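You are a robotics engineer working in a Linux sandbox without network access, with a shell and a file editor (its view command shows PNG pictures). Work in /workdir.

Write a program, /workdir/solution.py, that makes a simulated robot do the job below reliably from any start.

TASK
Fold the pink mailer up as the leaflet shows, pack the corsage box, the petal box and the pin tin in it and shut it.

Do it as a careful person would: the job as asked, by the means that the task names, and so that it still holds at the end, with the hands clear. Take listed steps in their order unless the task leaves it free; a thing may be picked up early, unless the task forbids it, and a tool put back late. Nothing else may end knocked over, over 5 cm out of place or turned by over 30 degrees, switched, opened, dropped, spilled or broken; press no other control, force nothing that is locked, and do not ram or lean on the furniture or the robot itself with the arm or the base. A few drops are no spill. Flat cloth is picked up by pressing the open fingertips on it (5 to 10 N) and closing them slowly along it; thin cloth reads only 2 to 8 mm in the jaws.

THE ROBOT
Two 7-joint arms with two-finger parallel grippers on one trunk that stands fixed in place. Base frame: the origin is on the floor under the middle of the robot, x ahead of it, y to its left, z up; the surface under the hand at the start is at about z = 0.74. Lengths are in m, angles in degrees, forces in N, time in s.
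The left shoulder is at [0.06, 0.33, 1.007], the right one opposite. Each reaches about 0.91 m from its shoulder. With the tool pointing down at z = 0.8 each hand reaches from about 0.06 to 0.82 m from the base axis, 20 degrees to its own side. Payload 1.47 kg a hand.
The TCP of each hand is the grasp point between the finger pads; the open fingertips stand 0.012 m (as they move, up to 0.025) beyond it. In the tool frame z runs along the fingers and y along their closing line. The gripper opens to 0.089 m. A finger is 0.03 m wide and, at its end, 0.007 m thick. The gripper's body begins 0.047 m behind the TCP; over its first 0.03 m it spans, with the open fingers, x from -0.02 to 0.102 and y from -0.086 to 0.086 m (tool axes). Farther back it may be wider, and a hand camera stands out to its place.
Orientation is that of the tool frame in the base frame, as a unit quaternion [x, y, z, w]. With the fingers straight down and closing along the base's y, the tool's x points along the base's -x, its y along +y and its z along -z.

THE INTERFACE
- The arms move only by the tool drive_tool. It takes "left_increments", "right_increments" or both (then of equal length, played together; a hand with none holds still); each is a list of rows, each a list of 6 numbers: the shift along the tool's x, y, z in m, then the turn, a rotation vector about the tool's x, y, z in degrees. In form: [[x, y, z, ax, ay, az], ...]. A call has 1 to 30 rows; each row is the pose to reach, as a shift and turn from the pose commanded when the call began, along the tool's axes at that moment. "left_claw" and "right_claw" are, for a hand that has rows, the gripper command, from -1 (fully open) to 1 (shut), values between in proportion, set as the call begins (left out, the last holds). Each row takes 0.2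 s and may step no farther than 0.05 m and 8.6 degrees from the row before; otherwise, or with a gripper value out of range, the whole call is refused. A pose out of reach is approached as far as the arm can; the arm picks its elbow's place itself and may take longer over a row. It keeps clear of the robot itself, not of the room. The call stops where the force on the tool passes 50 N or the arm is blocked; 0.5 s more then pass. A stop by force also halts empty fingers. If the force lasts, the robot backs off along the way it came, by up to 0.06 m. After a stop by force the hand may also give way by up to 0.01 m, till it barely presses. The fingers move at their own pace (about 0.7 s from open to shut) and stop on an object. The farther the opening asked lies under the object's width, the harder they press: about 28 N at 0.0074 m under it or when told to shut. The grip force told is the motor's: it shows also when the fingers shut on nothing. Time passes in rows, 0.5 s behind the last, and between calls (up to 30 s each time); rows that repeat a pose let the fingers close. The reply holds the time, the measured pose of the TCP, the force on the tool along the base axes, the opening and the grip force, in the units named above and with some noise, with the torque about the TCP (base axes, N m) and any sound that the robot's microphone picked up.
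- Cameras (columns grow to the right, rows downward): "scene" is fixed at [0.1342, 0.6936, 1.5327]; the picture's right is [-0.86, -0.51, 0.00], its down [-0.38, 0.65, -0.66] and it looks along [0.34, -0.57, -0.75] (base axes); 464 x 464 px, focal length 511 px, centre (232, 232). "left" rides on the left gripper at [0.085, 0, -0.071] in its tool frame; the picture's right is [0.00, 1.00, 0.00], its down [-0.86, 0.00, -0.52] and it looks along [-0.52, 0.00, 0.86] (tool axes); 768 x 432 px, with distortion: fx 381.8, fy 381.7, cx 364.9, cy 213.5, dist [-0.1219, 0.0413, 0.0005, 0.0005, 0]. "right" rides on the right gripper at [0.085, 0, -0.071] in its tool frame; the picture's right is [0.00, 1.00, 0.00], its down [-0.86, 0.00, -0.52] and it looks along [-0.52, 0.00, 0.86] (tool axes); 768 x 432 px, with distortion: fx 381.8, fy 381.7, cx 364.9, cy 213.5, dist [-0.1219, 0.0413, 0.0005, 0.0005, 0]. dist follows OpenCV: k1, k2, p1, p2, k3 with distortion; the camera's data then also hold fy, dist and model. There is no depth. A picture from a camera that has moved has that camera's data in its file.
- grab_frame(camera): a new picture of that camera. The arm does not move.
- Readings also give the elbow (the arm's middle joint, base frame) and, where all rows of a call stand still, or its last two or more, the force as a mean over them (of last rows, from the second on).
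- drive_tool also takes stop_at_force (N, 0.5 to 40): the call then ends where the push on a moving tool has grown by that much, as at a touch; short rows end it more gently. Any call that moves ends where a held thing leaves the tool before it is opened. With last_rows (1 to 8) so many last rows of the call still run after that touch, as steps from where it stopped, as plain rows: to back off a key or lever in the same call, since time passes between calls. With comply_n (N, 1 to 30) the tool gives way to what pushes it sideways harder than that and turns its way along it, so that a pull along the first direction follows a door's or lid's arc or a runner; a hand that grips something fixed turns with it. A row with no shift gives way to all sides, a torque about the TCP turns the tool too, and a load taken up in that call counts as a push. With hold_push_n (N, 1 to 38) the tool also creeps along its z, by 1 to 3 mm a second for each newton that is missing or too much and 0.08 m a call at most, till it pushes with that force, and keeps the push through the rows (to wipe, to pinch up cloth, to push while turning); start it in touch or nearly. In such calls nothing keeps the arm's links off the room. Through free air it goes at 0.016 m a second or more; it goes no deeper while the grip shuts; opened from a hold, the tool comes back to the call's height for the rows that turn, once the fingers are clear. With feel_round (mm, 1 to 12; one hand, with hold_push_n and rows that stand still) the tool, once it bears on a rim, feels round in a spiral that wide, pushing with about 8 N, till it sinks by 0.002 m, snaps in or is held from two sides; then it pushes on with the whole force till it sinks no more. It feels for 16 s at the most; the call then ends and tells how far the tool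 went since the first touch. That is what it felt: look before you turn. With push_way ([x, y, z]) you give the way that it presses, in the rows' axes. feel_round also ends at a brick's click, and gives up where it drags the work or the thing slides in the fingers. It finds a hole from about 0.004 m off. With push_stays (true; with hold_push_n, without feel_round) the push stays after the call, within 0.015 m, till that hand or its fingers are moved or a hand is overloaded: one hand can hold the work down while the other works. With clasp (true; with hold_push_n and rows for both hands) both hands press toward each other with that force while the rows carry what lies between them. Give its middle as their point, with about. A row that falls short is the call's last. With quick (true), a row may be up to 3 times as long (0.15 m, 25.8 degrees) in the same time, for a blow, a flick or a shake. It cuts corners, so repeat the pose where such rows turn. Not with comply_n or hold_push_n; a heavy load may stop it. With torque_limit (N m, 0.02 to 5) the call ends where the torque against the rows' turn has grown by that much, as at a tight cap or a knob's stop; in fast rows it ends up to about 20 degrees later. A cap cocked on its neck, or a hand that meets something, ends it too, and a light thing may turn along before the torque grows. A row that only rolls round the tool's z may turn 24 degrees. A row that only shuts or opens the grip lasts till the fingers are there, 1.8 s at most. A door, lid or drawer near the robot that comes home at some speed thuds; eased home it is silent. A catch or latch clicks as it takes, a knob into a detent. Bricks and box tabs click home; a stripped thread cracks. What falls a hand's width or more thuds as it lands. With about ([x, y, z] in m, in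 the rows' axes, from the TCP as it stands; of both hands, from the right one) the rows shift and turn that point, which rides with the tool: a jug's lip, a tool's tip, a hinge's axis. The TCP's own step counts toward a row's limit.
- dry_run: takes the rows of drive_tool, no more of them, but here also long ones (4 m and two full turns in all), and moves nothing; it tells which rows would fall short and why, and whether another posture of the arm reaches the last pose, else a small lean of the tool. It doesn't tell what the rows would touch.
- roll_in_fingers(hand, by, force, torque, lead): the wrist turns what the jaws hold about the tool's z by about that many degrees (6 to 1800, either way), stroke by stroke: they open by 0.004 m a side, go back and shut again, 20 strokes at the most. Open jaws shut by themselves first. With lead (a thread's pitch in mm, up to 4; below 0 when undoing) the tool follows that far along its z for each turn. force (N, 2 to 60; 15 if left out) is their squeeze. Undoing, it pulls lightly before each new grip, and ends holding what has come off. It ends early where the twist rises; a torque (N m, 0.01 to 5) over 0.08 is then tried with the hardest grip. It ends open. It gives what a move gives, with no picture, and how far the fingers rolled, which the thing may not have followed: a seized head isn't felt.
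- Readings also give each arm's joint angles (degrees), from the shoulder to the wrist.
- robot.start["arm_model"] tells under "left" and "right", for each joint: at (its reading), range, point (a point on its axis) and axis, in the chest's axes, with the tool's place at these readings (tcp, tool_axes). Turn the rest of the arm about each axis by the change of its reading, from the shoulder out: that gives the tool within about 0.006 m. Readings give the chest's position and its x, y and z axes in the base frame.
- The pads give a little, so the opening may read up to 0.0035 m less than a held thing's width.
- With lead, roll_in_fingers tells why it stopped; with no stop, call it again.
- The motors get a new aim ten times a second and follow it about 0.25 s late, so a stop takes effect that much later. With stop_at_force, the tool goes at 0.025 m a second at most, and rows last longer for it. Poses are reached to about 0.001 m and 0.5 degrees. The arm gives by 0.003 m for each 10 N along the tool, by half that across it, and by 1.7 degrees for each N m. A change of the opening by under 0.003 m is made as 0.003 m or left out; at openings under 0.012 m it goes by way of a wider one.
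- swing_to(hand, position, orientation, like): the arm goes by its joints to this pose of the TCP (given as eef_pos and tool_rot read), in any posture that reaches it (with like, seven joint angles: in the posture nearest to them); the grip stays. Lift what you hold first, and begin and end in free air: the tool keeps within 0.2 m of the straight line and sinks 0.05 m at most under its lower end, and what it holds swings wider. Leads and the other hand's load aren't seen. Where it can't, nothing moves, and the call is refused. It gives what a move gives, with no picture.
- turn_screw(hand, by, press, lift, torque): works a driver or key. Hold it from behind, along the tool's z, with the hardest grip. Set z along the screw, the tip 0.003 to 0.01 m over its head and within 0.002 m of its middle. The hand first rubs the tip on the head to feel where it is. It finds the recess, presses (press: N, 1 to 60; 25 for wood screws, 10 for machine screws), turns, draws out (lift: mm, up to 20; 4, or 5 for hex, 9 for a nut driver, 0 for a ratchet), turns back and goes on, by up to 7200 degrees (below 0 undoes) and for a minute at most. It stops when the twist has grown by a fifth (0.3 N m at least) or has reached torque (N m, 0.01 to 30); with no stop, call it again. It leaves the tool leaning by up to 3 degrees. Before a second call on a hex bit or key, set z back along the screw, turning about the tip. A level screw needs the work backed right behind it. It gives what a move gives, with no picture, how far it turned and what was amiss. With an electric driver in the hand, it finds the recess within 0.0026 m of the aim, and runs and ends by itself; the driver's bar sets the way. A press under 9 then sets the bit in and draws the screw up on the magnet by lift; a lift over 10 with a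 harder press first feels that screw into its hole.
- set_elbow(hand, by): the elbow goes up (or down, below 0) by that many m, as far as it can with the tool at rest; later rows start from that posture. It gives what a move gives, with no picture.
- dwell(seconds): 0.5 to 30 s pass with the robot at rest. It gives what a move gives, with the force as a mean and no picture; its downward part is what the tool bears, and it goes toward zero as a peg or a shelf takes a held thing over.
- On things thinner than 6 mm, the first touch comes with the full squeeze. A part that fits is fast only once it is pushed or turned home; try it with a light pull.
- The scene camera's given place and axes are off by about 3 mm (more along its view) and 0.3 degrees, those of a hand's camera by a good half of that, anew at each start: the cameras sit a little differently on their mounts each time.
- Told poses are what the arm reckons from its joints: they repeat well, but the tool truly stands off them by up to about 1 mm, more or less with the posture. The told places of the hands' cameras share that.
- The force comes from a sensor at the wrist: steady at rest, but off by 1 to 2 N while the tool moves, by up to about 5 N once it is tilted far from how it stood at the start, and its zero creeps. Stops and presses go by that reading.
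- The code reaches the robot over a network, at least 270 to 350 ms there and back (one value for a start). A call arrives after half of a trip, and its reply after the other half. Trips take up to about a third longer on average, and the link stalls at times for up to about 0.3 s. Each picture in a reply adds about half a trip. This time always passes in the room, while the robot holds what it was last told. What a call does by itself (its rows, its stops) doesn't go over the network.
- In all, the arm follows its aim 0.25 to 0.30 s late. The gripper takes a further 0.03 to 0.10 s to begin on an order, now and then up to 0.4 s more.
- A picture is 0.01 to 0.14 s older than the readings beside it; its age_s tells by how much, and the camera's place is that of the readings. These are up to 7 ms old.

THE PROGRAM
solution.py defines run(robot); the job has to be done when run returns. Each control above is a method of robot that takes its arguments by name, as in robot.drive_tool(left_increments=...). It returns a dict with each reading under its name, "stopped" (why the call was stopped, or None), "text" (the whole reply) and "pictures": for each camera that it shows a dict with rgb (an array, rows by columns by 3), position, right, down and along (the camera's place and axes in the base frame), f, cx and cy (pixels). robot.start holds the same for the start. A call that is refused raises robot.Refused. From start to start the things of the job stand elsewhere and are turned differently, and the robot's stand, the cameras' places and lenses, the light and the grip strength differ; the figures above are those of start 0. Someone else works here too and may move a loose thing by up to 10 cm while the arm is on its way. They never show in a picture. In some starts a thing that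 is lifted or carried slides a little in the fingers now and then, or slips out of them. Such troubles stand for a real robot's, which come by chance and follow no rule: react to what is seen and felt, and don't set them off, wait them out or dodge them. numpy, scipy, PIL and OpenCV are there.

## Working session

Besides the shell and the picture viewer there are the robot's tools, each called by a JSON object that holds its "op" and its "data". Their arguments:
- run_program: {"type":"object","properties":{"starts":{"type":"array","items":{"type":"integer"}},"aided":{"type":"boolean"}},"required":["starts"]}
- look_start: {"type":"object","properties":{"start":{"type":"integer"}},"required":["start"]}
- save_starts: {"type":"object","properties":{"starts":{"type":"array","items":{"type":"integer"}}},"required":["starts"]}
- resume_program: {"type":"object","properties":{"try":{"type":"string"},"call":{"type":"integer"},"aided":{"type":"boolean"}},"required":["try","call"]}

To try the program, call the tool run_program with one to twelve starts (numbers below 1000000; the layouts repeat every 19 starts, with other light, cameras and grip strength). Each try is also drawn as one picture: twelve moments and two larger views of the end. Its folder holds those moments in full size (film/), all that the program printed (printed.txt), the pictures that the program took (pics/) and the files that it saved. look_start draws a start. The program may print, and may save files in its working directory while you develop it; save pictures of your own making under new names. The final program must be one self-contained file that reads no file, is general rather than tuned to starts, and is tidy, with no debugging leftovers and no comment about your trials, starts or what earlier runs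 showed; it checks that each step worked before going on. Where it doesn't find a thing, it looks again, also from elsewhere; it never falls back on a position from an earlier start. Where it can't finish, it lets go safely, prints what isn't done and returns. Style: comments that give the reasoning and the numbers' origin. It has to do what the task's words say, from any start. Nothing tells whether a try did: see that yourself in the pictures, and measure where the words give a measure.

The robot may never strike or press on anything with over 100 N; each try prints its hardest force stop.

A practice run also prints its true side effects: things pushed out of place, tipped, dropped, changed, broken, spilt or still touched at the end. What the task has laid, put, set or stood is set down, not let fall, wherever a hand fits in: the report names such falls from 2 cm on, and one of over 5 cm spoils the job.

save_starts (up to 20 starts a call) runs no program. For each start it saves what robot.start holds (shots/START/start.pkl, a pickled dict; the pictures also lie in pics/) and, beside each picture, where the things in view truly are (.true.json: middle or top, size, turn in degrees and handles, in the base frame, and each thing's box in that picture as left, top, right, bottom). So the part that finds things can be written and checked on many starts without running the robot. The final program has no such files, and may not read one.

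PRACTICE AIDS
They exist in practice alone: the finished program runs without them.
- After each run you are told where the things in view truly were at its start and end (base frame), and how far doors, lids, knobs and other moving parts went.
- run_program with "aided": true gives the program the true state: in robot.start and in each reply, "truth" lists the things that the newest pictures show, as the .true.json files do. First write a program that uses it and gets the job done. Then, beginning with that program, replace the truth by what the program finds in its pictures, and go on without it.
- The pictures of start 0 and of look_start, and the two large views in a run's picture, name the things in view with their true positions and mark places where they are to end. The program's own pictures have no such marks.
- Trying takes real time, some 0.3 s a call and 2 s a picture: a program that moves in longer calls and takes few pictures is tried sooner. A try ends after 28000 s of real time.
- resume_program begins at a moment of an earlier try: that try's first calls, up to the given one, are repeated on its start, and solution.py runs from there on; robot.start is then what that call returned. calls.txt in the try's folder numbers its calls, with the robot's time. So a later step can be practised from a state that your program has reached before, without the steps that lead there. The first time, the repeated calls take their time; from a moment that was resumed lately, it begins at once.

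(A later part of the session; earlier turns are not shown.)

{"op": "run_program", "data": {"starts": [139,140,141,142,143,144,145,146,147]}}

```text
start 139: the program ran to its end; ended at 839 s after 411 calls; force stops 0; side effects: none; picture: runs/099_start139/film.png
truly, at the start (base frame, m): pink mailer middle [0.49, 0.278, 0.741], turned -69.0 degrees; corsage box middle [0.573, -0.177, 0.756], turned -133.0 degrees; pink mailer inside top [0.494, 0.28, 0.743], turned -69.0 degrees; petal box middle [0.511, -0.119, 0.755], turned -133.0 degrees; pin tin middle [0.449, -0.061, 0.754], turned -133.0 degrees; order board middle [0.511, -0.119, 0.743], turned -133.0 degrees; pink mailer front wall middle [0.404, 0.246, 0.741], turned to 0.0 degrees (shut 90.0, open 0.0); pink mailer left front ear middle [0.359, 0.365, 0.741], turned to -0.0 degrees (shut 90.0, open 0.0); pink mailer right inner wall middle [0.563, 0.088, 0.741], turned to 0.0 degrees (shut 90.0, open 0.0); pink mailer left outer wall middle [0.442, 0.405, 0.741], turned to 0.0 degrees (shut 90.0, open 0.0); pink mailer right front ear middle [0.45, 0.127, 0.741], turned to -0.0 degrees (shut 90.0, open 0.0); pink mailer left wall top middle [0.43, 0.437, 0.741], turned to 0.0 degrees (shut 90.0, open 0.0); pink mailer right wall top middle [0.551, 0.12, 0.741], turned to 0.0 degrees (shut 90.0, open 0.0); pink mailer left inner wall middle [0.418, 0.469, 0.741], turned to 0.0 degrees (shut 90.0, open 0.0); pink mailer right outer wall middle [0.538, 0.152, 0.741], turned to 0.0 degrees (shut 90.0, open 0.0); pink mailer back wall middle [0.577, 0.311, 0.741], turned to -0.0 degrees (shut 90.0, open 0.0)
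truly, at the end (base frame, m): pink mailer middle [0.452, 0.21, 0.741], turned -91.0 degrees; pink mailer left wall top middle [0.454, 0.311, 0.804], turned to 90.5 degrees (shut 90.0, open 0.0); pink mailer left outer wall middle [0.454, 0.314, 0.773], turned to 89.6 degrees (shut 90.0, open 0.0); pink mailer left lid wing middle [0.454, 0.303, 0.779], turned to 89.0 degrees (shut 90.0, open 0.0); pink mailer left inner wall middle [0.454, 0.307, 0.773], turned to 88.8 degrees (shut 90.0, open 0.0); pink mailer right wall top middle [0.45, 0.11, 0.804], turned to 92.4 degrees (shut 90.0, open 0.0); pink mailer lid middle [0.453, 0.21, 0.802], turned to 91.5 degrees (shut 90.0, open 0.0); pink mailer right outer wall middle [0.45, 0.107, 0.773], turned to 89.6 degrees (shut 90.0, open 0.0); pink mailer back wall middle [0.513, 0.209, 0.773], turned to 90.7 degrees (shut 90.0, open 0.0); pink mailer tuck flap middle [0.393, 0.211, 0.772], turned to 88.1 degrees (shut 90.0, open 0.0); pink mailer right inner wall middle [0.45, 0.114, 0.773], turned to 86.9 degrees (shut 90.0, open 0.0); pink mailer front wall middle [0.39, 0.211, 0.773], turned to 89.7 degrees (shut 90.0, open 0.0); pink mailer right lid wing middle [0.451, 0.124, 0.779], turned to 103.2 degrees (shut 90.0, open 0.0); order board middle [0.511, -0.119, 0.743], turned -133.0 degrees
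truly, parts that move: pink mailer front wall turns from 90 (shut) to 0 (open) degrees: 0 at the start, 0 to 160 on the way, 89.7 at the end; pink mailer left front ear turns from 90 (shut) to 0 (open) degrees: -0 at the start, -73.8 to 164.1 on the way, 89.5 at the end; pink mailer right inner wall turns from 90 (shut) to 0 (open) degrees: 0 at the start, 0 to 107.9 on the way, 86.9 at the end; pink mailer left outer wall turns from 90 (shut) to 0 (open) degrees: 0 at the start, 0 to 90.4 on the way, 89.6 at the end; pink mailer right front ear turns from 90 (shut) to 0 (open) degrees: -0 at the start, -73.8 to 163.5 on the way, 89.5 at the end; pink mailer left wall top turns from 90 (shut) to 0 (open) degrees: 0 at the start, 0 to 98.9 on the way, 90.5 at the end; pink mailer right wall top turns from 90 (shut) to 0 (open) degrees: 0 at the start, 0 to 99 on the way, 92.4 at the end; pink mailer left inner wall turns from 90 (shut) to 0 (open) degrees: 0 at the start, 0 to 109.7 on the way, 88.8 at the end
folding the wings and the flap: trying again
folding the wings and the flap: trying again
The mailer is folded, packed and shut.

start 140: the program ran to its end; ended at 673 s after 337 calls; force stops 0; side effects: none; picture: runs/099_start140/film.png
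truly, at the start (base frame, m): pink mailer middle [0.369, 0.181, 0.741], turned -90.0 degrees; corsage box middle [0.267, -0.149, 0.756], turned 84.0 degrees; pink mailer inside top [0.373, 0.181, 0.743], turned -90.0 degrees; petal box middle [0.351, -0.158, 0.755], turned 84.0 degrees; pin tin middle [0.436, -0.167, 0.754], turned 84.0 degrees; order board middle [0.351, -0.158, 0.743], turned 84.0 degrees; pink mailer back wall middle [0.463, 0.181, 0.741], turned to -0.0 degrees (shut 90.0, open 0.0); pink mailer right inner wall middle [0.369, -0.023, 0.741], turned to 0.0 degrees (shut 90.0, open 0.0); pink mailer left outer wall middle [0.37, 0.316, 0.741], turned to 0.0 degrees (shut 90.0, open 0.0); pink mailer left back ear middle [0.462, 0.308, 0.741], turned to 0.0 degrees (shut 90.0, open 0.0); pink mailer right wall top middle [0.369, 0.011, 0.741], turned to 0.0 degrees (shut 90.0, open 0.0); pink mailer left wall top middle [0.37, 0.351, 0.741], turned to 0.0 degrees (shut 90.0, open 0.0); pink mailer front wall middle [0.277, 0.181, 0.741], turned to 0.0 degrees (shut 90.0, open 0.0); pink mailer left front ear middle [0.278, 0.309, 0.741], turned to -0.0 degrees (shut 90.0, open 0.0); pink mailer lid middle [0.554, 0.18, 0.741], turned to -0.0 degrees (shut 90.0, open 0.0); pink mailer left inner wall middle [0.37, 0.385, 0.741], turned to 0.0 degrees (shut 90.0, open 0.0)
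truly, at the end (base frame, m): pink mailer left wall top middle [0.446, 0.308, 0.804], turned to 93.3 degrees (shut 90.0, open 0.0); pink mailer left outer wall middle [0.446, 0.312, 0.773], turned to 89.6 degrees (shut 90.0, open 0.0); pink mailer left lid wing middle [0.447, 0.301, 0.779], turned to 89.0 degrees (shut 90.0, open 0.0); pink mailer left inner wall middle [0.446, 0.305, 0.773], turned to 86.1 degrees (shut 90.0, open 0.0); pink mailer lid middle [0.448, 0.208, 0.802], turned to 91.5 degrees (shut 90.0, open 0.0); pink mailer right wall top middle [0.448, 0.108, 0.804], turned to 92.8 degrees (shut 90.0, open 0.0); pink mailer back wall middle [0.508, 0.209, 0.773], turned to 90.7 degrees (shut 90.0, open 0.0); pink mailer tuck flap middle [0.388, 0.208, 0.772], turned to 88.1 degrees (shut 90.0, open 0.0); pink mailer front wall middle [0.385, 0.208, 0.773], turned to 89.7 degrees (shut 90.0, open 0.0); pink mailer right outer wall middle [0.448, 0.105, 0.773], turned to 89.6 degrees (shut 90.0, open 0.0); pink mailer right inner wall middle [0.448, 0.112, 0.773], turned to 86.6 degrees (shut 90.0, open 0.0); pink mailer right lid wing middle [0.449, 0.122, 0.779], turned to 103.1 degrees (shut 90.0, open 0.0); order board middle [0.351, -0.158, 0.743], turned 84.0 degrees; mailer leaflet middle [0.839, 0.329, 0.873], turned -107.0 degrees
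truly, parts that move: pink mailer back wall turns from 90 (shut) to 0 (open) degrees: -0 at the start, -0.2 to 162.8 on the way, 90.7 at the end; pink mailer right inner wall turns from 90 (shut) to 0 (open) degrees: 0 at the start, 0 to 109.4 on the way, 86.6 at the end; pink mailer left outer wall turns from 90 (shut) to 0 (open) degrees: 0 at the start, 0 to 90.4 on the way, 89.6 at the end; pink mailer left back ear turns from 90 (shut) to 0 (open) degrees: 0 at the start, -78.3 to 160.6 on the way, 89.6 at the end; pink mailer right wall top turns from 90 (shut) to 0 (open) degrees: 0 at the start, 0 to 99.4 on the way, 92.8 at the end; pink mailer left wall top turns from 90 (shut) to 0 (open) degrees: 0 at the start, 0 to 99.4 on the way, 93.3 at the end; pink mailer front wall turns from 90 (shut) to 0 (open) degrees: 0 at the start, 0 to 159.9 on the way, 89.7 at the end; pink mailer left front ear turns from 90 (shut) to 0 (open) degrees: -0 at the start, -73.6 to 163.7 on the way, 89.5 at the end
The mailer is folded, packed and shut.

start 141: the program ran to its end; ended at 726 s after 366 calls; force stops 0; side effects: none; picture: runs/099_start141/film.png
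truly, at the start (base frame, m): pink mailer middle [0.438, 0.255, 0.741], turned -103.0 degrees; corsage box middle [0.511, 0.004, 0.756], turned 34.0 degrees; pink mailer inside top [0.442, 0.254, 0.743], turned -103.0 degrees; petal box middle [0.559, -0.066, 0.755], turned 34.0 degrees; pin tin middle [0.607, -0.137, 0.754], turned 34.0 degrees; pink mailer front wall middle [0.347, 0.276, 0.741], turned to 0.0 degrees (shut 90.0, open 0.0); pink mailer left outer wall middle [0.468, 0.386, 0.741], turned to 0.0 degrees (shut 90.0, open 0.0); pink mailer left front ear middle [0.377, 0.4, 0.741], turned to -0.0 degrees (shut 90.0, open 0.0); pink mailer back wall middle [0.529, 0.234, 0.741], turned to -0.0 degrees (shut 90.0, open 0.0); pink mailer left wall top middle [0.476, 0.42, 0.741], turned to 0.0 degrees (shut 90.0, open 0.0); pink mailer right inner wall middle [0.392, 0.056, 0.741], turned to 0.0 degrees (shut 90.0, open 0.0); pink mailer left back ear middle [0.556, 0.359, 0.741], turned to 0.0 degrees (shut 90.0, open 0.0); pink mailer left inner wall middle [0.483, 0.454, 0.741], turned to 0.0 degrees (shut 90.0, open 0.0); pink mailer right wall top middle [0.4, 0.089, 0.741], turned to 0.0 degrees (shut 90.0, open 0.0); pink mailer right outer wall middle [0.408, 0.123, 0.741], turned to 0.0 degrees (shut 90.0, open 0.0); pink mailer right front ear middle [0.32, 0.151, 0.741], turned to -0.0 degrees (shut 90.0, open 0.0)
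truly, at the end (base frame, m): pink mailer left wall top middle [0.44, 0.33, 0.805], turned to 90.4 degrees (shut 90.0, open 0.0); pink mailer left outer wall middle [0.44, 0.333, 0.773], turned to 89.6 degrees (shut 90.0, open 0.0); pink mailer left inner wall middle [0.44, 0.326, 0.773], turned to 88.9 degrees (shut 90.0, open 0.0); pink mailer right wall top middle [0.442, 0.129, 0.804], turned to 92.6 degrees (shut 90.0, open 0.0); pink mailer lid middle [0.442, 0.229, 0.802], turned to 91.5 degrees (shut 90.0, open 0.0); pink mailer right outer wall middle [0.442, 0.126, 0.773], turned to 89.6 degrees (shut 90.0, open 0.0); pink mailer back wall middle [0.502, 0.23, 0.773], turned to 90.7 degrees (shut 90.0, open 0.0); pink mailer tuck flap middle [0.382, 0.229, 0.772], turned to 88.1 degrees (shut 90.0, open 0.0); pink mailer front wall middle [0.379, 0.229, 0.773], turned to 89.7 degrees (shut 90.0, open 0.0); pink mailer right inner wall middle [0.442, 0.133, 0.773], turned to 86.8 degrees (shut 90.0, open 0.0); pink mailer right lid wing middle [0.443, 0.143, 0.779], turned to 103.2 degrees (shut 90.0, open 0.0); order board middle [0.559, -0.066, 0.743], turned 34.0 degrees
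truly, parts that move: pink mailer front wall turns from 90 (shut) to 0 (open) degrees: 0 at the start, 0 to 160.9 on the way, 89.7 at the end; pink mailer left outer wall turns from 90 (shut) to 0 (open) degrees: 0 at the start, 0 to 90.4 on the way, 89.6 at the end; pink mailer left front ear turns from 90 (shut) to 0 (open) degrees: -0 at the start, -77 to 161.4 on the way, 89.5 at the end; pink mailer back wall turns from 90 (shut) to 0 (open) degrees: -0 at the start, -0.2 to 163.5 on the way, 90.7 at the end; pink mailer left wall top turns from 90 (shut) to 0 (open) degrees: 0 at the start, 0 to 98.8 on the way, 90.4 at the end; pink mailer right inner wall turns from 90 (shut) to 0 (open) degrees: 0 at the start, 0 to 109.9 on the way, 86.8 at the end; pink mailer left back ear turns from 90 (shut) to 0 (open) degrees: 0 at the start, -78.8 to 160.9 on the way, 89.5 at the end; pink mailer left inner wall turns from 90 (shut) to 0 (open) degrees: 0 at the start, 0 to 109.2 on the way, 88.9 at the end
The mailer is folded, packed and shut.

start 142: the program ran to its end; ended at 701 s after 345 calls; force stops 0; side effects: none; picture: runs/099_start142/film.png
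truly, at the start (base frame, m): pink mailer middle [0.525, 0.245, 0.741], turned -57.0 degrees; corsage box middle [0.56, -0.265, 0.756], turned -139.0 degrees; pink mailer inside top [0.528, 0.247, 0.743], turned -57.0 degrees; petal box middle [0.504, -0.2, 0.755], turned -139.0 degrees; pin tin middle [0.449, -0.136, 0.754], turned -139.0 degrees; pink mailer back wall middle [0.603, 0.296, 0.741], turned to -0.0 degrees (shut 90.0, open 0.0); pink mailer right back ear middle [0.671, 0.188, 0.741], turned to 0.0 degrees (shut 90.0, open 0.0); order board middle [0.504, -0.2, 0.743], turned -139.0 degrees; pink mailer right outer wall middle [0.599, 0.132, 0.741], turned to 0.0 degrees (shut 90.0, open 0.0); pink mailer lid middle [0.679, 0.346, 0.741], turned to 0.0 degrees (shut 90.0, open 0.0); pink mailer right wall top middle [0.618, 0.103, 0.741], turned to 0.0 degrees (shut 90.0, open 0.0); pink mailer right lid wing middle [0.743, 0.25, 0.741], turned to 0.0 degrees (shut 90.0, open 0.0); pink mailer front wall middle [0.447, 0.194, 0.741], turned to 0.0 degrees (shut 90.0, open 0.0); pink mailer right inner wall middle [0.636, 0.074, 0.741], turned to 0.0 degrees (shut 90.0, open 0.0); pink mailer right front ear middle [0.518, 0.088, 0.741], turned to -0.0 degrees (shut 90.0, open 0.0); pink mailer left back ear middle [0.532, 0.402, 0.741], turned to 0.0 degrees (shut 90.0, open 0.0)
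truly, at the end (base frame, m): pink mailer middle [0.446, 0.207, 0.741], turned -89.0 degrees; pink mailer left wall top middle [0.445, 0.307, 0.804], turned to 92.8 degrees (shut 90.0, open 0.0); pink mailer left outer wall middle [0.445, 0.31, 0.773], turned to 89.6 degrees (shut 90.0, open 0.0); pink mailer left lid wing middle [0.446, 0.299, 0.779], turned to 89.0 degrees (shut 90.0, open 0.0); pink mailer left inner wall middle [0.445, 0.303, 0.773], turned to 86.6 degrees (shut 90.0, open 0.0); pink mailer right wall top middle [0.447, 0.106, 0.804], turned to 92.7 degrees (shut 90.0, open 0.0); pink mailer lid middle [0.447, 0.207, 0.802], turned to 91.5 degrees (shut 90.0, open 0.0); pink mailer right outer wall middle [0.447, 0.103, 0.773], turned to 89.6 degrees (shut 90.0, open 0.0); pink mailer back wall middle [0.507, 0.207, 0.773], turned to 90.7 degrees (shut 90.0, open 0.0); pink mailer tuck flap middle [0.387, 0.206, 0.772], turned to 88.1 degrees (shut 90.0, open 0.0); pink mailer front wall middle [0.384, 0.206, 0.773], turned to 89.7 degrees (shut 90.0, open 0.0); pink mailer right inner wall middle [0.447, 0.11, 0.773], turned to 86.7 degrees (shut 90.0, open 0.0); pink mailer right lid wing middle [0.447, 0.12, 0.779], turned to 103.2 degrees (shut 90.0, open 0.0); order board middle [0.504, -0.2, 0.743], turned -139.0 degrees
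truly, parts that move: pink mailer back wall turns from 90 (shut) to 0 (open) degrees: -0 at the start, -0.1 to 163.6 on the way, 90.7 at the end; pink mailer right back ear turns from 90 (shut) to 0 (open) degrees: 0 at the start, -42.6 to 155.9 on the way, 89.6 at the end; pink mailer right outer wall turns from 90 (shut) to 0 (open) degrees: 0 at the start, -0.8 to 90.4 on the way, 89.6 at the end; pink mailer lid turns from 90 (shut) to 0 (open) degrees: 0 at the start, -78.8 to 91.5 on the way, 91.5 at the end; pink mailer right wall top turns from 90 (shut) to 0 (open) degrees: 0 at the start, 0 to 99.1 on the way, 92.7 at the end; pink mailer right lid wing turns from 90 (shut) to 0 (open) degrees: 0 at the start, 0 to 172 on the way, 103.2 at the end; pink mailer front wall turns from 90 (shut) to 0 (open) degrees: 0 at the start, 0 to 160.8 on the way, 89.7 at the end; pink mailer right inner wall turns from 90 (shut) to 0 (open) degrees: 0 at the start, 0 to 108.6 on the way, 86.7 at the end
The mailer is folded, packed and shut.

start 143: the program ran to its end; ended at 705 s after 348 calls; force stops 0; side effects: none; picture: runs/099_start143/film.png
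truly, at the start (base frame, m): pink mailer middle [0.427, 0.19, 0.741], turned -58.0 degrees; corsage box middle [0.413, -0.169, 0.756], turned 106.0 degrees; pink mailer inside top [0.43, 0.192, 0.743], turned -58.0 degrees; petal box middle [0.495, -0.146, 0.755], turned 106.0 degrees; pin tin middle [0.576, -0.123, 0.754], turned 106.0 degrees; order board middle [0.495, -0.146, 0.743], turned 106.0 degrees; pink mailer back wall middle [0.506, 0.239, 0.741], turned to -0.0 degrees (shut 90.0, open 0.0); pink mailer left back ear middle [0.437, 0.346, 0.741], turned to 0.0 degrees (shut 90.0, open 0.0); pink mailer left outer wall middle [0.356, 0.304, 0.741], turned to 0.0 degrees (shut 90.0, open 0.0); pink mailer right front ear middle [0.416, 0.033, 0.741], turned to -0.0 degrees (shut 90.0, open 0.0); pink mailer left wall top middle [0.337, 0.334, 0.741], turned to 0.0 degrees (shut 90.0, open 0.0); pink mailer front wall middle [0.348, 0.141, 0.741], turned to 0.0 degrees (shut 90.0, open 0.0); pink mailer right inner wall middle [0.534, 0.016, 0.741], turned to 0.0 degrees (shut 90.0, open 0.0); pink mailer lid middle [0.583, 0.287, 0.741], turned to -0.0 degrees (shut 90.0, open 0.0); pink mailer right wall top middle [0.516, 0.045, 0.741], turned to 0.0 degrees (shut 90.0, open 0.0); pink mailer left front ear middle [0.282, 0.25, 0.741], turned to -0.0 degrees (shut 90.0, open 0.0)
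truly, at the end (base frame, m): pink mailer middle [0.453, 0.208, 0.741], turned -90.0 degrees; pink mailer left wall top middle [0.452, 0.308, 0.805], turned to 90.0 degrees (shut 90.0, open 0.0); pink mailer left outer wall middle [0.452, 0.311, 0.773], turned to 89.6 degrees (shut 90.0, open 0.0); pink mailer left inner wall middle [0.452, 0.304, 0.773], turned to 89.4 degrees (shut 90.0, open 0.0); pink mailer right wall top middle [0.453, 0.107, 0.804], turned to 92.2 degrees (shut 90.0, open 0.0); pink mailer lid middle [0.453, 0.208, 0.802], turned to 91.5 degrees (shut 90.0, open 0.0); pink mailer back wall middle [0.514, 0.208, 0.773], turned to 90.7 degrees (shut 90.0, open 0.0); pink mailer right outer wall middle [0.453, 0.104, 0.773], turned to 89.6 degrees (shut 90.0, open 0.0); pink mailer tuck flap middle [0.394, 0.207, 0.772], turned to 88.1 degrees (shut 90.0, open 0.0); pink mailer front wall middle [0.391, 0.207, 0.773], turned to 89.7 degrees (shut 90.0, open 0.0); pink mailer right inner wall middle [0.453, 0.111, 0.773], turned to 87.2 degrees (shut 90.0, open 0.0); pink mailer right lid wing middle [0.454, 0.121, 0.779], turned to 103.1 degrees (shut 90.0, open 0.0); order board middle [0.495, -0.146, 0.743], turned 106.0 degrees
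truly, parts that move: pink mailer back wall turns from 90 (shut) to 0 (open) degrees: -0 at the start, -0.2 to 162.9 on the way, 90.7 at the end; pink mailer left back ear turns from 90 (shut) to 0 (open) degrees: 0 at the start, -78.8 to 161.1 on the way, 89.5 at the end; pink mailer left outer wall turns from 90 (shut) to 0 (open) degrees: 0 at the start, 0 to 90.4 on the way, 89.6 at the end; pink mailer right front ear turns from 90 (shut) to 0 (open) degrees: -0 at the start, -77.3 to 165.5 on the way, 89.5 at the end; pink mailer left wall top turns from 90 (shut) to 0 (open) degrees: 0 at the start, 0 to 99.2 on the way, 90 at the end; pink mailer front wall turns from 90 (shut) to 0 (open) degrees: 0 at the start, 0 to 161 on the way, 89.7 at the end; pink mailer right inner wall turns from 90 (shut) to 0 (open) degrees: 0 at the start, 0 to 107 on the way, 87.2 at the end; pink mailer lid turns from 90 (shut) to 0 (open) degrees: -0 at the start, -78 to 91.5 on the way, 91.5 at the end
The mailer is folded, packed and shut.

start 144: the program ran to its end; ended at 694 s after 343 calls; force stops 0; side effects: none; picture: runs/099_start144/film.png
truly, at the start (base frame, m): pink mailer middle [0.45, 0.105, 0.741], turned -59.0 degrees; corsage box middle [0.333, -0.3, 0.756], turned 88.0 degrees; pink mailer inside top [0.454, 0.107, 0.743], turned -59.0 degrees; petal box middle [0.418, -0.304, 0.755], turned 88.0 degrees; pin tin middle [0.502, -0.307, 0.754], turned 88.0 degrees; pink mailer front wall middle [0.37, 0.058, 0.741], turned to 0.0 degrees (shut 90.0, open 0.0); pink mailer back wall middle [0.53, 0.153, 0.741], turned to -0.0 degrees (shut 90.0, open 0.0); pink mailer right outer wall middle [0.519, -0.011, 0.741], turned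 to 0.0 degrees (shut 90.0, open 0.0); pink mailer right front ear middle [0.436, -0.051, 0.741], turned to -0.0 degrees (shut 90.0, open 0.0); pink mailer right back ear middle [0.594, 0.043, 0.741], turned to 0.0 degrees (shut 90.0, open 0.0); pink mailer right wall top middle [0.537, -0.041, 0.741], turned to 0.0 degrees (shut 90.0, open 0.0); pink mailer left outer wall middle [0.381, 0.221, 0.741], turned to 0.0 degrees (shut 90.0, open 0.0); pink mailer left front ear middle [0.306, 0.168, 0.741], turned to -0.0 degrees (shut 90.0, open 0.0); pink mailer left back ear middle [0.464, 0.262, 0.741], turned to 0.0 degrees (shut 90.0, open 0.0); pink mailer right inner wall middle [0.554, -0.07, 0.741], turned to 0.0 degrees (shut 90.0, open 0.0); pink mailer left wall top middle [0.363, 0.251, 0.741], turned to 0.0 degrees (shut 90.0, open 0.0)
truly, at the end (base frame, m): pink mailer middle [0.445, 0.208, 0.741], turned -89.0 degrees; pink mailer left wall top middle [0.444, 0.308, 0.804], turned to 92.8 degrees (shut 90.0, open 0.0); pink mailer left outer wall middle [0.444, 0.311, 0.773], turned to 89.6 degrees (shut 90.0, open 0.0); pink mailer left lid wing middle [0.445, 0.3, 0.779], turned to 89.0 degrees (shut 90.0, open 0.0); pink mailer left inner wall middle [0.444, 0.304, 0.773], turned to 86.6 degrees (shut 90.0, open 0.0); pink mailer right wall top middle [0.447, 0.108, 0.804], turned to 91.1 degrees (shut 90.0, open 0.0); pink mailer lid middle [0.446, 0.208, 0.802], turned to 91.5 degrees (shut 90.0, open 0.0); pink mailer back wall middle [0.506, 0.209, 0.773], turned to 90.7 degrees (shut 90.0, open 0.0); pink mailer right outer wall middle [0.447, 0.104, 0.773], turned to 89.6 degrees (shut 90.0, open 0.0); pink mailer tuck flap middle [0.387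, 0.207, 0.772], turned to 88.1 degrees (shut 90.0, open 0.0); pink mailer front wall middle [0.384, 0.207, 0.773], turned to 89.7 degrees (shut 90.0, open 0.0); pink mailer right inner wall middle [0.446, 0.111, 0.773], turned to 88.3 degrees (shut 90.0, open 0.0); pink mailer right lid wing middle [0.447, 0.121, 0.779], turned to 103.1 degrees (shut 90.0, open 0.0); order board middle [0.418, -0.304, 0.743], turned 88.0 degrees
truly, parts that move: pink mailer front wall turns from 90 (shut) to 0 (open) degrees: 0 at the start, 0 to 160.8 on the way, 89.7 at the end; pink mailer back wall turns from 90 (shut) to 0 (open) degrees: -0 at the start, -0.2 to 151.5 on the way, 90.7 at the end; pink mailer right outer wall turns from 90 (shut) to 0 (open) degrees: 0 at the start, 0 to 90.4 on the way, 89.6 at the end; pink mailer right front ear turns from 90 (shut) to 0 (open) degrees: -0 at the start, -76.9 to 169.1 on the way, 89.5 at the end; pink mailer right back ear turns from 90 (shut) to 0 (open) degrees: 0 at the start, -17.2 to 153.1 on the way, 89.5 at the end; pink mailer right wall top turns from 90 (shut) to 0 (open) degrees: 0 at the start, 0 to 98.9 on the way, 91.1 at the end; pink mailer left outer wall turns from 90 (shut) to 0 (open) degrees: 0 at the start, 0 to 90.4 on the way, 89.6 at the end; pink mailer left front ear turns from 90 (shut) to 0 (open) degrees: -0 at the start, -76.9 to 164 on the way, 89.5 at the end
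The mailer is folded, packed and shut.

start 145: the program ran to its end; ended at 734 s after 350 calls; force stops 0; side effects: none; picture: runs/099_start145/film.png
truly, at the start (base frame, m): pink mailer middle [0.388, 0.128, 0.741], turned -61.0 degrees; corsage box middle [0.395, -0.389, 0.756], turned -170.0 degrees; pink mailer inside top [0.391, 0.13, 0.743], turned -61.0 degrees; petal box middle [0.38, -0.306, 0.755], turned -170.0 degrees; pin tin middle [0.365, -0.222, 0.754], turned -170.0 degrees; order board middle [0.38, -0.306, 0.743], turned -170.0 degrees; pink mailer right outer wall middle [0.453, 0.01, 0.741], turned to 0.0 degrees (shut 90.0, open 0.0); pink mailer right back ear middle [0.53, 0.061, 0.741], turned to 0.0 degrees (shut 90.0, open 0.0); pink mailer right wall top middle [0.47, -0.02, 0.741], turned to 0.0 degrees (shut 90.0, open 0.0); pink mailer back wall middle [0.469, 0.173, 0.741], turned to -0.0 degrees (shut 90.0, open 0.0); pink mailer right inner wall middle [0.487, -0.05, 0.741], turned to 0.0 degrees (shut 90.0, open 0.0); pink mailer right front ear middle [0.37, -0.028, 0.741], turned to -0.0 degrees (shut 90.0, open 0.0); pink mailer front wall middle [0.307, 0.083, 0.741], turned to 0.0 degrees (shut 90.0, open 0.0); pink mailer right lid wing middle [0.606, 0.117, 0.741], turned to 0.0 degrees (shut 90.0, open 0.0); pink mailer lid middle [0.549, 0.218, 0.741], turned to -0.0 degrees (shut 90.0, open 0.0); pink mailer left back ear middle [0.406, 0.284, 0.741], turned to 0.0 degrees (shut 90.0, open 0.0)
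truly, at the end (base frame, m): pink mailer left wall top middle [0.441, 0.308, 0.804], turned to 92.6 degrees (shut 90.0, open 0.0); pink mailer left outer wall middle [0.441, 0.312, 0.773], turned to 89.6 degrees (shut 90.0, open 0.0); pink mailer left lid wing middle [0.442, 0.3, 0.779], turned to 89.0 degrees (shut 90.0, open 0.0); pink mailer left inner wall middle [0.441, 0.304, 0.773], turned to 86.7 degrees (shut 90.0, open 0.0); pink mailer right wall top middle [0.437, 0.108, 0.804], turned to 92.7 degrees (shut 90.0, open 0.0); pink mailer lid middle [0.44, 0.208, 0.802], turned to 91.5 degrees (shut 90.0, open 0.0); pink mailer right outer wall middle [0.437, 0.105, 0.773], turned to 89.6 degrees (shut 90.0, open 0.0); pink mailer back wall middle [0.5, 0.207, 0.773], turned to 90.7 degrees (shut 90.0, open 0.0); pink mailer tuck flap middle [0.38, 0.209, 0.772], turned to 88.1 degrees (shut 90.0, open 0.0); pink mailer front wall middle [0.377, 0.209, 0.773], turned to 89.7 degrees (shut 90.0, open 0.0); pink mailer right inner wall middle [0.437, 0.112, 0.773], turned to 86.6 degrees (shut 90.0, open 0.0); pink mailer right lid wing middle [0.438, 0.121, 0.779], turned to 103.2 degrees (shut 90.0, open 0.0); order board middle [0.38, -0.306, 0.743], turned -170.0 degrees
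truly, parts that move: pink mailer right outer wall turns from 90 (shut) to 0 (open) degrees: 0 at the start, -0.7 to 90.4 on the way, 89.6 at the end; pink mailer right back ear turns from 90 (shut) to 0 (open) degrees: 0 at the start, -41.1 to 156.3 on the way, 89.6 at the end; pink mailer right wall top turns from 90 (shut) to 0 (open) degrees: 0 at the start, 0 to 98.8 on the way, 92.7 at the end; pink mailer back wall turns from 90 (shut) to 0 (open) degrees: -0 at the start, -0.1 to 163.3 on the way, 90.7 at the end; pink mailer right inner wall turns from 90 (shut) to 0 (open) degrees: 0 at the start, 0 to 109 on the way, 86.6 at the end; pink mailer right front ear turns from 90 (shut) to 0 (open) degrees: -0 at the start, -77.6 to 166.6 on the way, 89.5 at the end; pink mailer front wall turns from 90 (shut) to 0 (open) degrees: 0 at the start, 0 to 161.1 on the way, 89.7 at the end; pink mailer right lid wing turns from 90 (shut) to 0 (open) degrees: 0 at the start, 0 to 172 on the way, 103.2 at the end
The mailer is folded, packed and shut.

start 146: the program ran to its end; ended at 714 s after 348 calls; force stops 0; side effects: none; picture: runs/099_start146/film.png
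truly, at the start (base frame, m): pink mailer middle [0.403, 0.238, 0.741], turned -34.0 degrees; corsage box middle [0.506, -0.215, 0.756], turned -137.0 degrees; pink mailer inside top [0.405, 0.241, 0.743], turned -34.0 degrees; petal box middle [0.448, -0.153, 0.755], turned -137.0 degrees; pin tin middle [0.39, -0.091, 0.754], turned -137.0 degrees; order board middle [0.448, -0.153, 0.743], turned -137.0 degrees; pink mailer back wall middle [0.456, 0.315, 0.741], turned to -0.0 degrees (shut 90.0, open 0.0); pink mailer front wall middle [0.351, 0.161, 0.741], turned to 0.0 degrees (shut 90.0, open 0.0); pink mailer left outer wall middle [0.292, 0.313, 0.741], turned to 0.0 degrees (shut 90.0, open 0.0); pink mailer right front ear middle [0.457, 0.09, 0.741], turned to -0.0 degrees (shut 90.0, open 0.0); pink mailer left back ear middle [0.349, 0.385, 0.741], turned to 0.0 degrees (shut 90.0, open 0.0); pink mailer left front ear middle [0.246, 0.233, 0.741], turned to -0.0 degrees (shut 90.0, open 0.0); pink mailer left wall top middle [0.263, 0.333, 0.741], turned to 0.0 degrees (shut 90.0, open 0.0); pink mailer right outer wall middle [0.515, 0.162, 0.741], turned to 0.0 degrees (shut 90.0, open 0.0); pink mailer right back ear middle [0.56, 0.242, 0.741], turned to 0.0 degrees (shut 90.0, open 0.0); pink mailer lid middle [0.507, 0.39, 0.741], turned to 0.0 degrees (shut 90.0, open 0.0)
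truly, at the end (base frame, m): pink mailer left wall top middle [0.444, 0.308, 0.804], turned to 93.3 degrees (shut 90.0, open 0.0); pink mailer left outer wall middle [0.444, 0.312, 0.773], turned to 89.6 degrees (shut 90.0, open 0.0); pink mailer left lid wing middle [0.444, 0.3, 0.779], turned to 89.0 degrees (shut 90.0, open 0.0); pink mailer left inner wall middle [0.444, 0.304, 0.773], turned to 86.1 degrees (shut 90.0, open 0.0); pink mailer right wall top middle [0.446, 0.108, 0.804], turned to 93.0 degrees (shut 90.0, open 0.0); pink mailer lid middle [0.445, 0.208, 0.802], turned to 91.5 degrees (shut 90.0, open 0.0); pink mailer back wall middle [0.506, 0.209, 0.773], turned to 90.7 degrees (shut 90.0, open 0.0); pink mailer right outer wall middle [0.446, 0.105, 0.773], turned to 89.6 degrees (shut 90.0, open 0.0); pink mailer tuck flap middle [0.386, 0.208, 0.772], turned to 88.1 degrees (shut 90.0, open 0.0); pink mailer front wall middle [0.383, 0.208, 0.773], turned to 89.7 degrees (shut 90.0, open 0.0); pink mailer right inner wall middle [0.446, 0.112, 0.773], turned to 86.3 degrees (shut 90.0, open 0.0); pink mailer right lid wing middle [0.446, 0.121, 0.779], turned to 103.2 degrees (shut 90.0, open 0.0); order board middle [0.448, -0.153, 0.743], turned -137.0 degrees
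truly, parts that move: pink mailer back wall turns from 90 (shut) to 0 (open) degrees: -0 at the start, -0.2 to 163.1 on the way, 90.7 at the end; pink mailer front wall turns from 90 (shut) to 0 (open) degrees: 0 at the start, 0 to 161 on the way, 89.7 at the end; pink mailer left outer wall turns from 90 (shut) to 0 (open) degrees: 0 at the start, 0 to 90.4 on the way, 89.6 at the end; pink mailer right front ear turns from 90 (shut) to 0 (open) degrees: -0 at the start, -77.3 to 162.8 on the way, 89.5 at the end; pink mailer left back ear turns from 90 (shut) to 0 (open) degrees: 0 at the start, -78.8 to 161.1 on the way, 89.6 at the end; pink mailer left front ear turns from 90 (shut) to 0 (open) degrees: -0 at the start, -77.3 to 162.6 on the way, 89.5 at the end; pink mailer left wall top turns from 90 (shut) to 0 (open) degrees: 0 at the start, 0 to 98.8 on the way, 93.3 at the end; pink mailer right outer wall turns from 90 (shut) to 0 (open) degrees: 0 at the start, -0.2 to 90.4 on the way, 89.6 at the end
The mailer is folded, packed and shut.

start 147: the program ran to its end; ended at 752 s after 437 calls; force stops 0; side effects: none; picture: runs/099_start147/film.png
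truly, at the start (base frame, m): pink mailer middle [0.524, 0.228, 0.741], turned -78.0 degrees; corsage box middle [0.531, -0.099, 0.756], turned -46.0 degrees; pink mailer inside top [0.528, 0.229, 0.743], turned -78.0 degrees; petal box middle [0.47, -0.159, 0.755], turned -46.0 degrees; pin tin middle [0.409, -0.218, 0.754], turned -46.0 degrees; pink mailer front wall middle [0.434, 0.208, 0.741], turned to 0.0 degrees (shut 90.0, open 0.0); order board middle [0.47, -0.159, 0.743], turned -46.0 degrees; pink mailer right front ear middle [0.462, 0.084, 0.741], turned to -0.0 degrees (shut 90.0, open 0.0); pink mailer left front ear middle [0.407, 0.333, 0.741], turned to -0.0 degrees (shut 90.0, open 0.0); pink mailer right outer wall middle [0.553, 0.096, 0.741], turned to 0.0 degrees (shut 90.0, open 0.0); pink mailer right wall top middle [0.56, 0.062, 0.741], turned to 0.0 degrees (shut 90.0, open 0.0); pink mailer left outer wall middle [0.495, 0.36, 0.741], turned to 0.0 degrees (shut 90.0, open 0.0); pink mailer back wall middle [0.615, 0.248, 0.741], turned to -0.0 degrees (shut 90.0, open 0.0); pink mailer right inner wall middle [0.568, 0.028, 0.741], turned to 0.0 degrees (shut 90.0, open 0.0); pink mailer left wall top middle [0.488, 0.394, 0.741], turned to 0.0 degrees (shut 90.0, open 0.0); pink mailer right back ear middle [0.641, 0.123, 0.741], turned to 0.0 degrees (shut 90.0, open 0.0)
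truly, at the end (base frame, m): pink mailer middle [0.445, 0.202, 0.741], turned -92.0 degrees; corsage box middle [0.448, 0.252, 0.753], turned -3.0 degrees; pink mailer inside top [0.449, 0.202, 0.743], turned -92.0 degrees; petal box middle [0.443, 0.153, 0.752], turned -2.0 degrees; pin tin middle [0.409, -0.218, 0.754], turned -46.0 degrees; pink mailer tuck flap middle [0.546, 0.198, 0.947], turned to -1.3 degrees (shut 90.0, open 0.0); pink mailer lid middle [0.522, 0.199, 0.862], turned to -14.4 degrees (shut 90.0, open 0.0); pink mailer right lid wing middle [0.518, 0.084, 0.863], turned to 0.1 degrees (shut 90.0, open 0.0); pink mailer left lid wing middle [0.525, 0.315, 0.864], turned to 6.5 degrees (shut 90.0, open 0.0); pink mailer back wall middle [0.506, 0.2, 0.773], turned to 89.4 degrees (shut 90.0, open 0.0); pink mailer right wall top middle [0.441, 0.102, 0.804], turned to 92.8 degrees (shut 90.0, open 0.0); pink mailer left wall top middle [0.449, 0.303, 0.805], turned to 89.5 degrees (shut 90.0, open 0.0); pink mailer right back ear middle [0.475, 0.101, 0.772], turned to 89.5 degrees (shut 90.0, open 0.0); pink mailer right inner wall middle [0.441, 0.106, 0.773], turned to 86.5 degrees (shut 90.0, open 0.0); pink mailer right outer wall middle [0.44, 0.099, 0.773], turned to 89.6 degrees (shut 90.0, open 0.0); pink mailer left inner wall middle [0.448, 0.299, 0.774], turned to 89.8 degrees (shut 90.0, open 0.0)
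truly, parts that move: pink mailer front wall turns from 90 (shut) to 0 (open) degrees: 0 at the start, 0 to 161.2 on the way, 89.9 at the end; pink mailer right front ear turns from 90 (shut) to 0 (open) degrees: -0 at the start, -78.4 to 165 on the way, 89.5 at the end; pink mailer left front ear turns from 90 (shut) to 0 (open) degrees: -0 at the start, -78.4 to 163.4 on the way, 89.5 at the end; pink mailer right outer wall turns from 90 (shut) to 0 (open) degrees: 0 at the start, 0 to 90.4 on the way, 89.6 at the end; pink mailer right wall top turns from 90 (shut) to 0 (open) degrees: 0 at the start, 0 to 99.1 on the way, 92.8 at the end; pink mailer left outer wall turns from 90 (shut) to 0 (open) degrees: 0 at the start, 0 to 90.4 on the way, 89.6 at the end; pink mailer back wall turns from 90 (shut) to 0 (open) degrees: -0 at the start, -0.2 to 161.4 on the way, 89.4 at the end; pink mailer right inner wall turns from 90 (shut) to 0 (open) degrees: 0 at the start, 0 to 106.8 on the way, 86.5 at the end
packing the pin tin: out of reach, approached as far as the arm can: row 1 (row 1: the arm is stretched; short by 0.024 m and 3.0 degrees); looking again
packing the pin tin: swing_to was refused: it found no way there; nothing moved; looking again
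packing the pin tin: trying again
packing the pin tin: out of reach, approached as far as the arm can: row 1 (row 1: the arm is stretched; short by 0.025 m and 3.0 degrees); looking again
packing the pin tin: out of reach, approached as far as the arm can: row 1 (row 1: the arm is stretched; short by 0.03 m and 0.0 degrees); looking again
packing the pin tin: out of reach, approached as far as the arm can: row 1 (row 1: joint 3 at its end (1 is at the shoulder); short by 0.026 m and 0.0 degrees); looking again
packing the pin tin: out of reach, approached as far as the arm can: row 1 (row 1: joint 3 at its end (1 is at the shoulder); short by 0.03 m and 0.0 degrees); looking again
packing the pin tin: trying again
packing the pin tin: out of reach, approached as far as the arm can: row 1 (row 1: the arm is stretched; short by 0.023 m and 3.0 degrees); looking again
packing the pin tin: out of reach, approached as far as the arm can: row 1 (row 1: joint 3 at its end (1 is at the shoulder); short by 0.031 m and 0.0 degrees); looking again
packing the pin tin: swing_to was refused: it found no way there; nothing moved; looking again
Stopped: packing the pin tin did not work. Not done: packing, shutting the mailer.
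```

```bash
cd /workdir; ls runs/099_start147; grep -n "" runs/099_start147/printed.txt | cut -c1-260 | head -30; wc -l fin/*.py
```

```text
calls.txt
film
film.png
pics
printed.txt
solution.py
1:packing the pin tin: out of reach, approached as far as the arm can: row 1 (row 1: the arm is stretched; short by 0.024 m and 3.0 degrees); looking again
2:packing the pin tin: swing_to was refused: it found no way there; nothing moved; looking again
3:packing the pin tin: trying again
4:packing the pin tin: out of reach, approached as far as the arm can: row 1 (row 1: the arm is stretched; short by 0.025 m and 3.0 degrees); looking again
5:packing the pin tin: out of reach, approached as far as the arm can: row 1 (row 1: the arm is stretched; short by 0.03 m and 0.0 degrees); looking again
6:packing the pin tin: out of reach, approached as far as the arm can: row 1 (row 1: joint 3 at its end (1 is at the shoulder); short by 0.026 m and 0.0 degrees); looking again
7:packing the pin tin: out of reach, approached as far as the arm can: row 1 (row 1: joint 3 at its end (1 is at the shoulder); short by 0.03 m and 0.0 degrees); looking again
8:packing the pin tin: trying again
9:packing the pin tin: out of reach, approached as far as the arm can: row 1 (row 1: the arm is stretched; short by 0.023 m and 3.0 degrees); looking again
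10:packing the pin tin: out of reach, approached as far as the arm can: row 1 (row 1: joint 3 at its end (1 is at the shoulder); short by 0.031 m and 0.0 degrees); looking again
11:packing the pin tin: swing_to was refused: it found no way there; nothing moved; looking again
12:Stopped: packing the pin tin did not work. Not done: packing, shutting the mailer.
  112 fin/a_geom.py
   94 fin/b_model.py
  235 fin/c_see.py
  156 fin/d_find.py
  264 fin/e_rig.py
  175 fin/f_job.py
  198 fin/g_flat.py
  224 fin/h_walls.py
  171 fin/i_pack.py
  200 fin/j_lid.py
   74 fin/k_run.py
 1903 total
```

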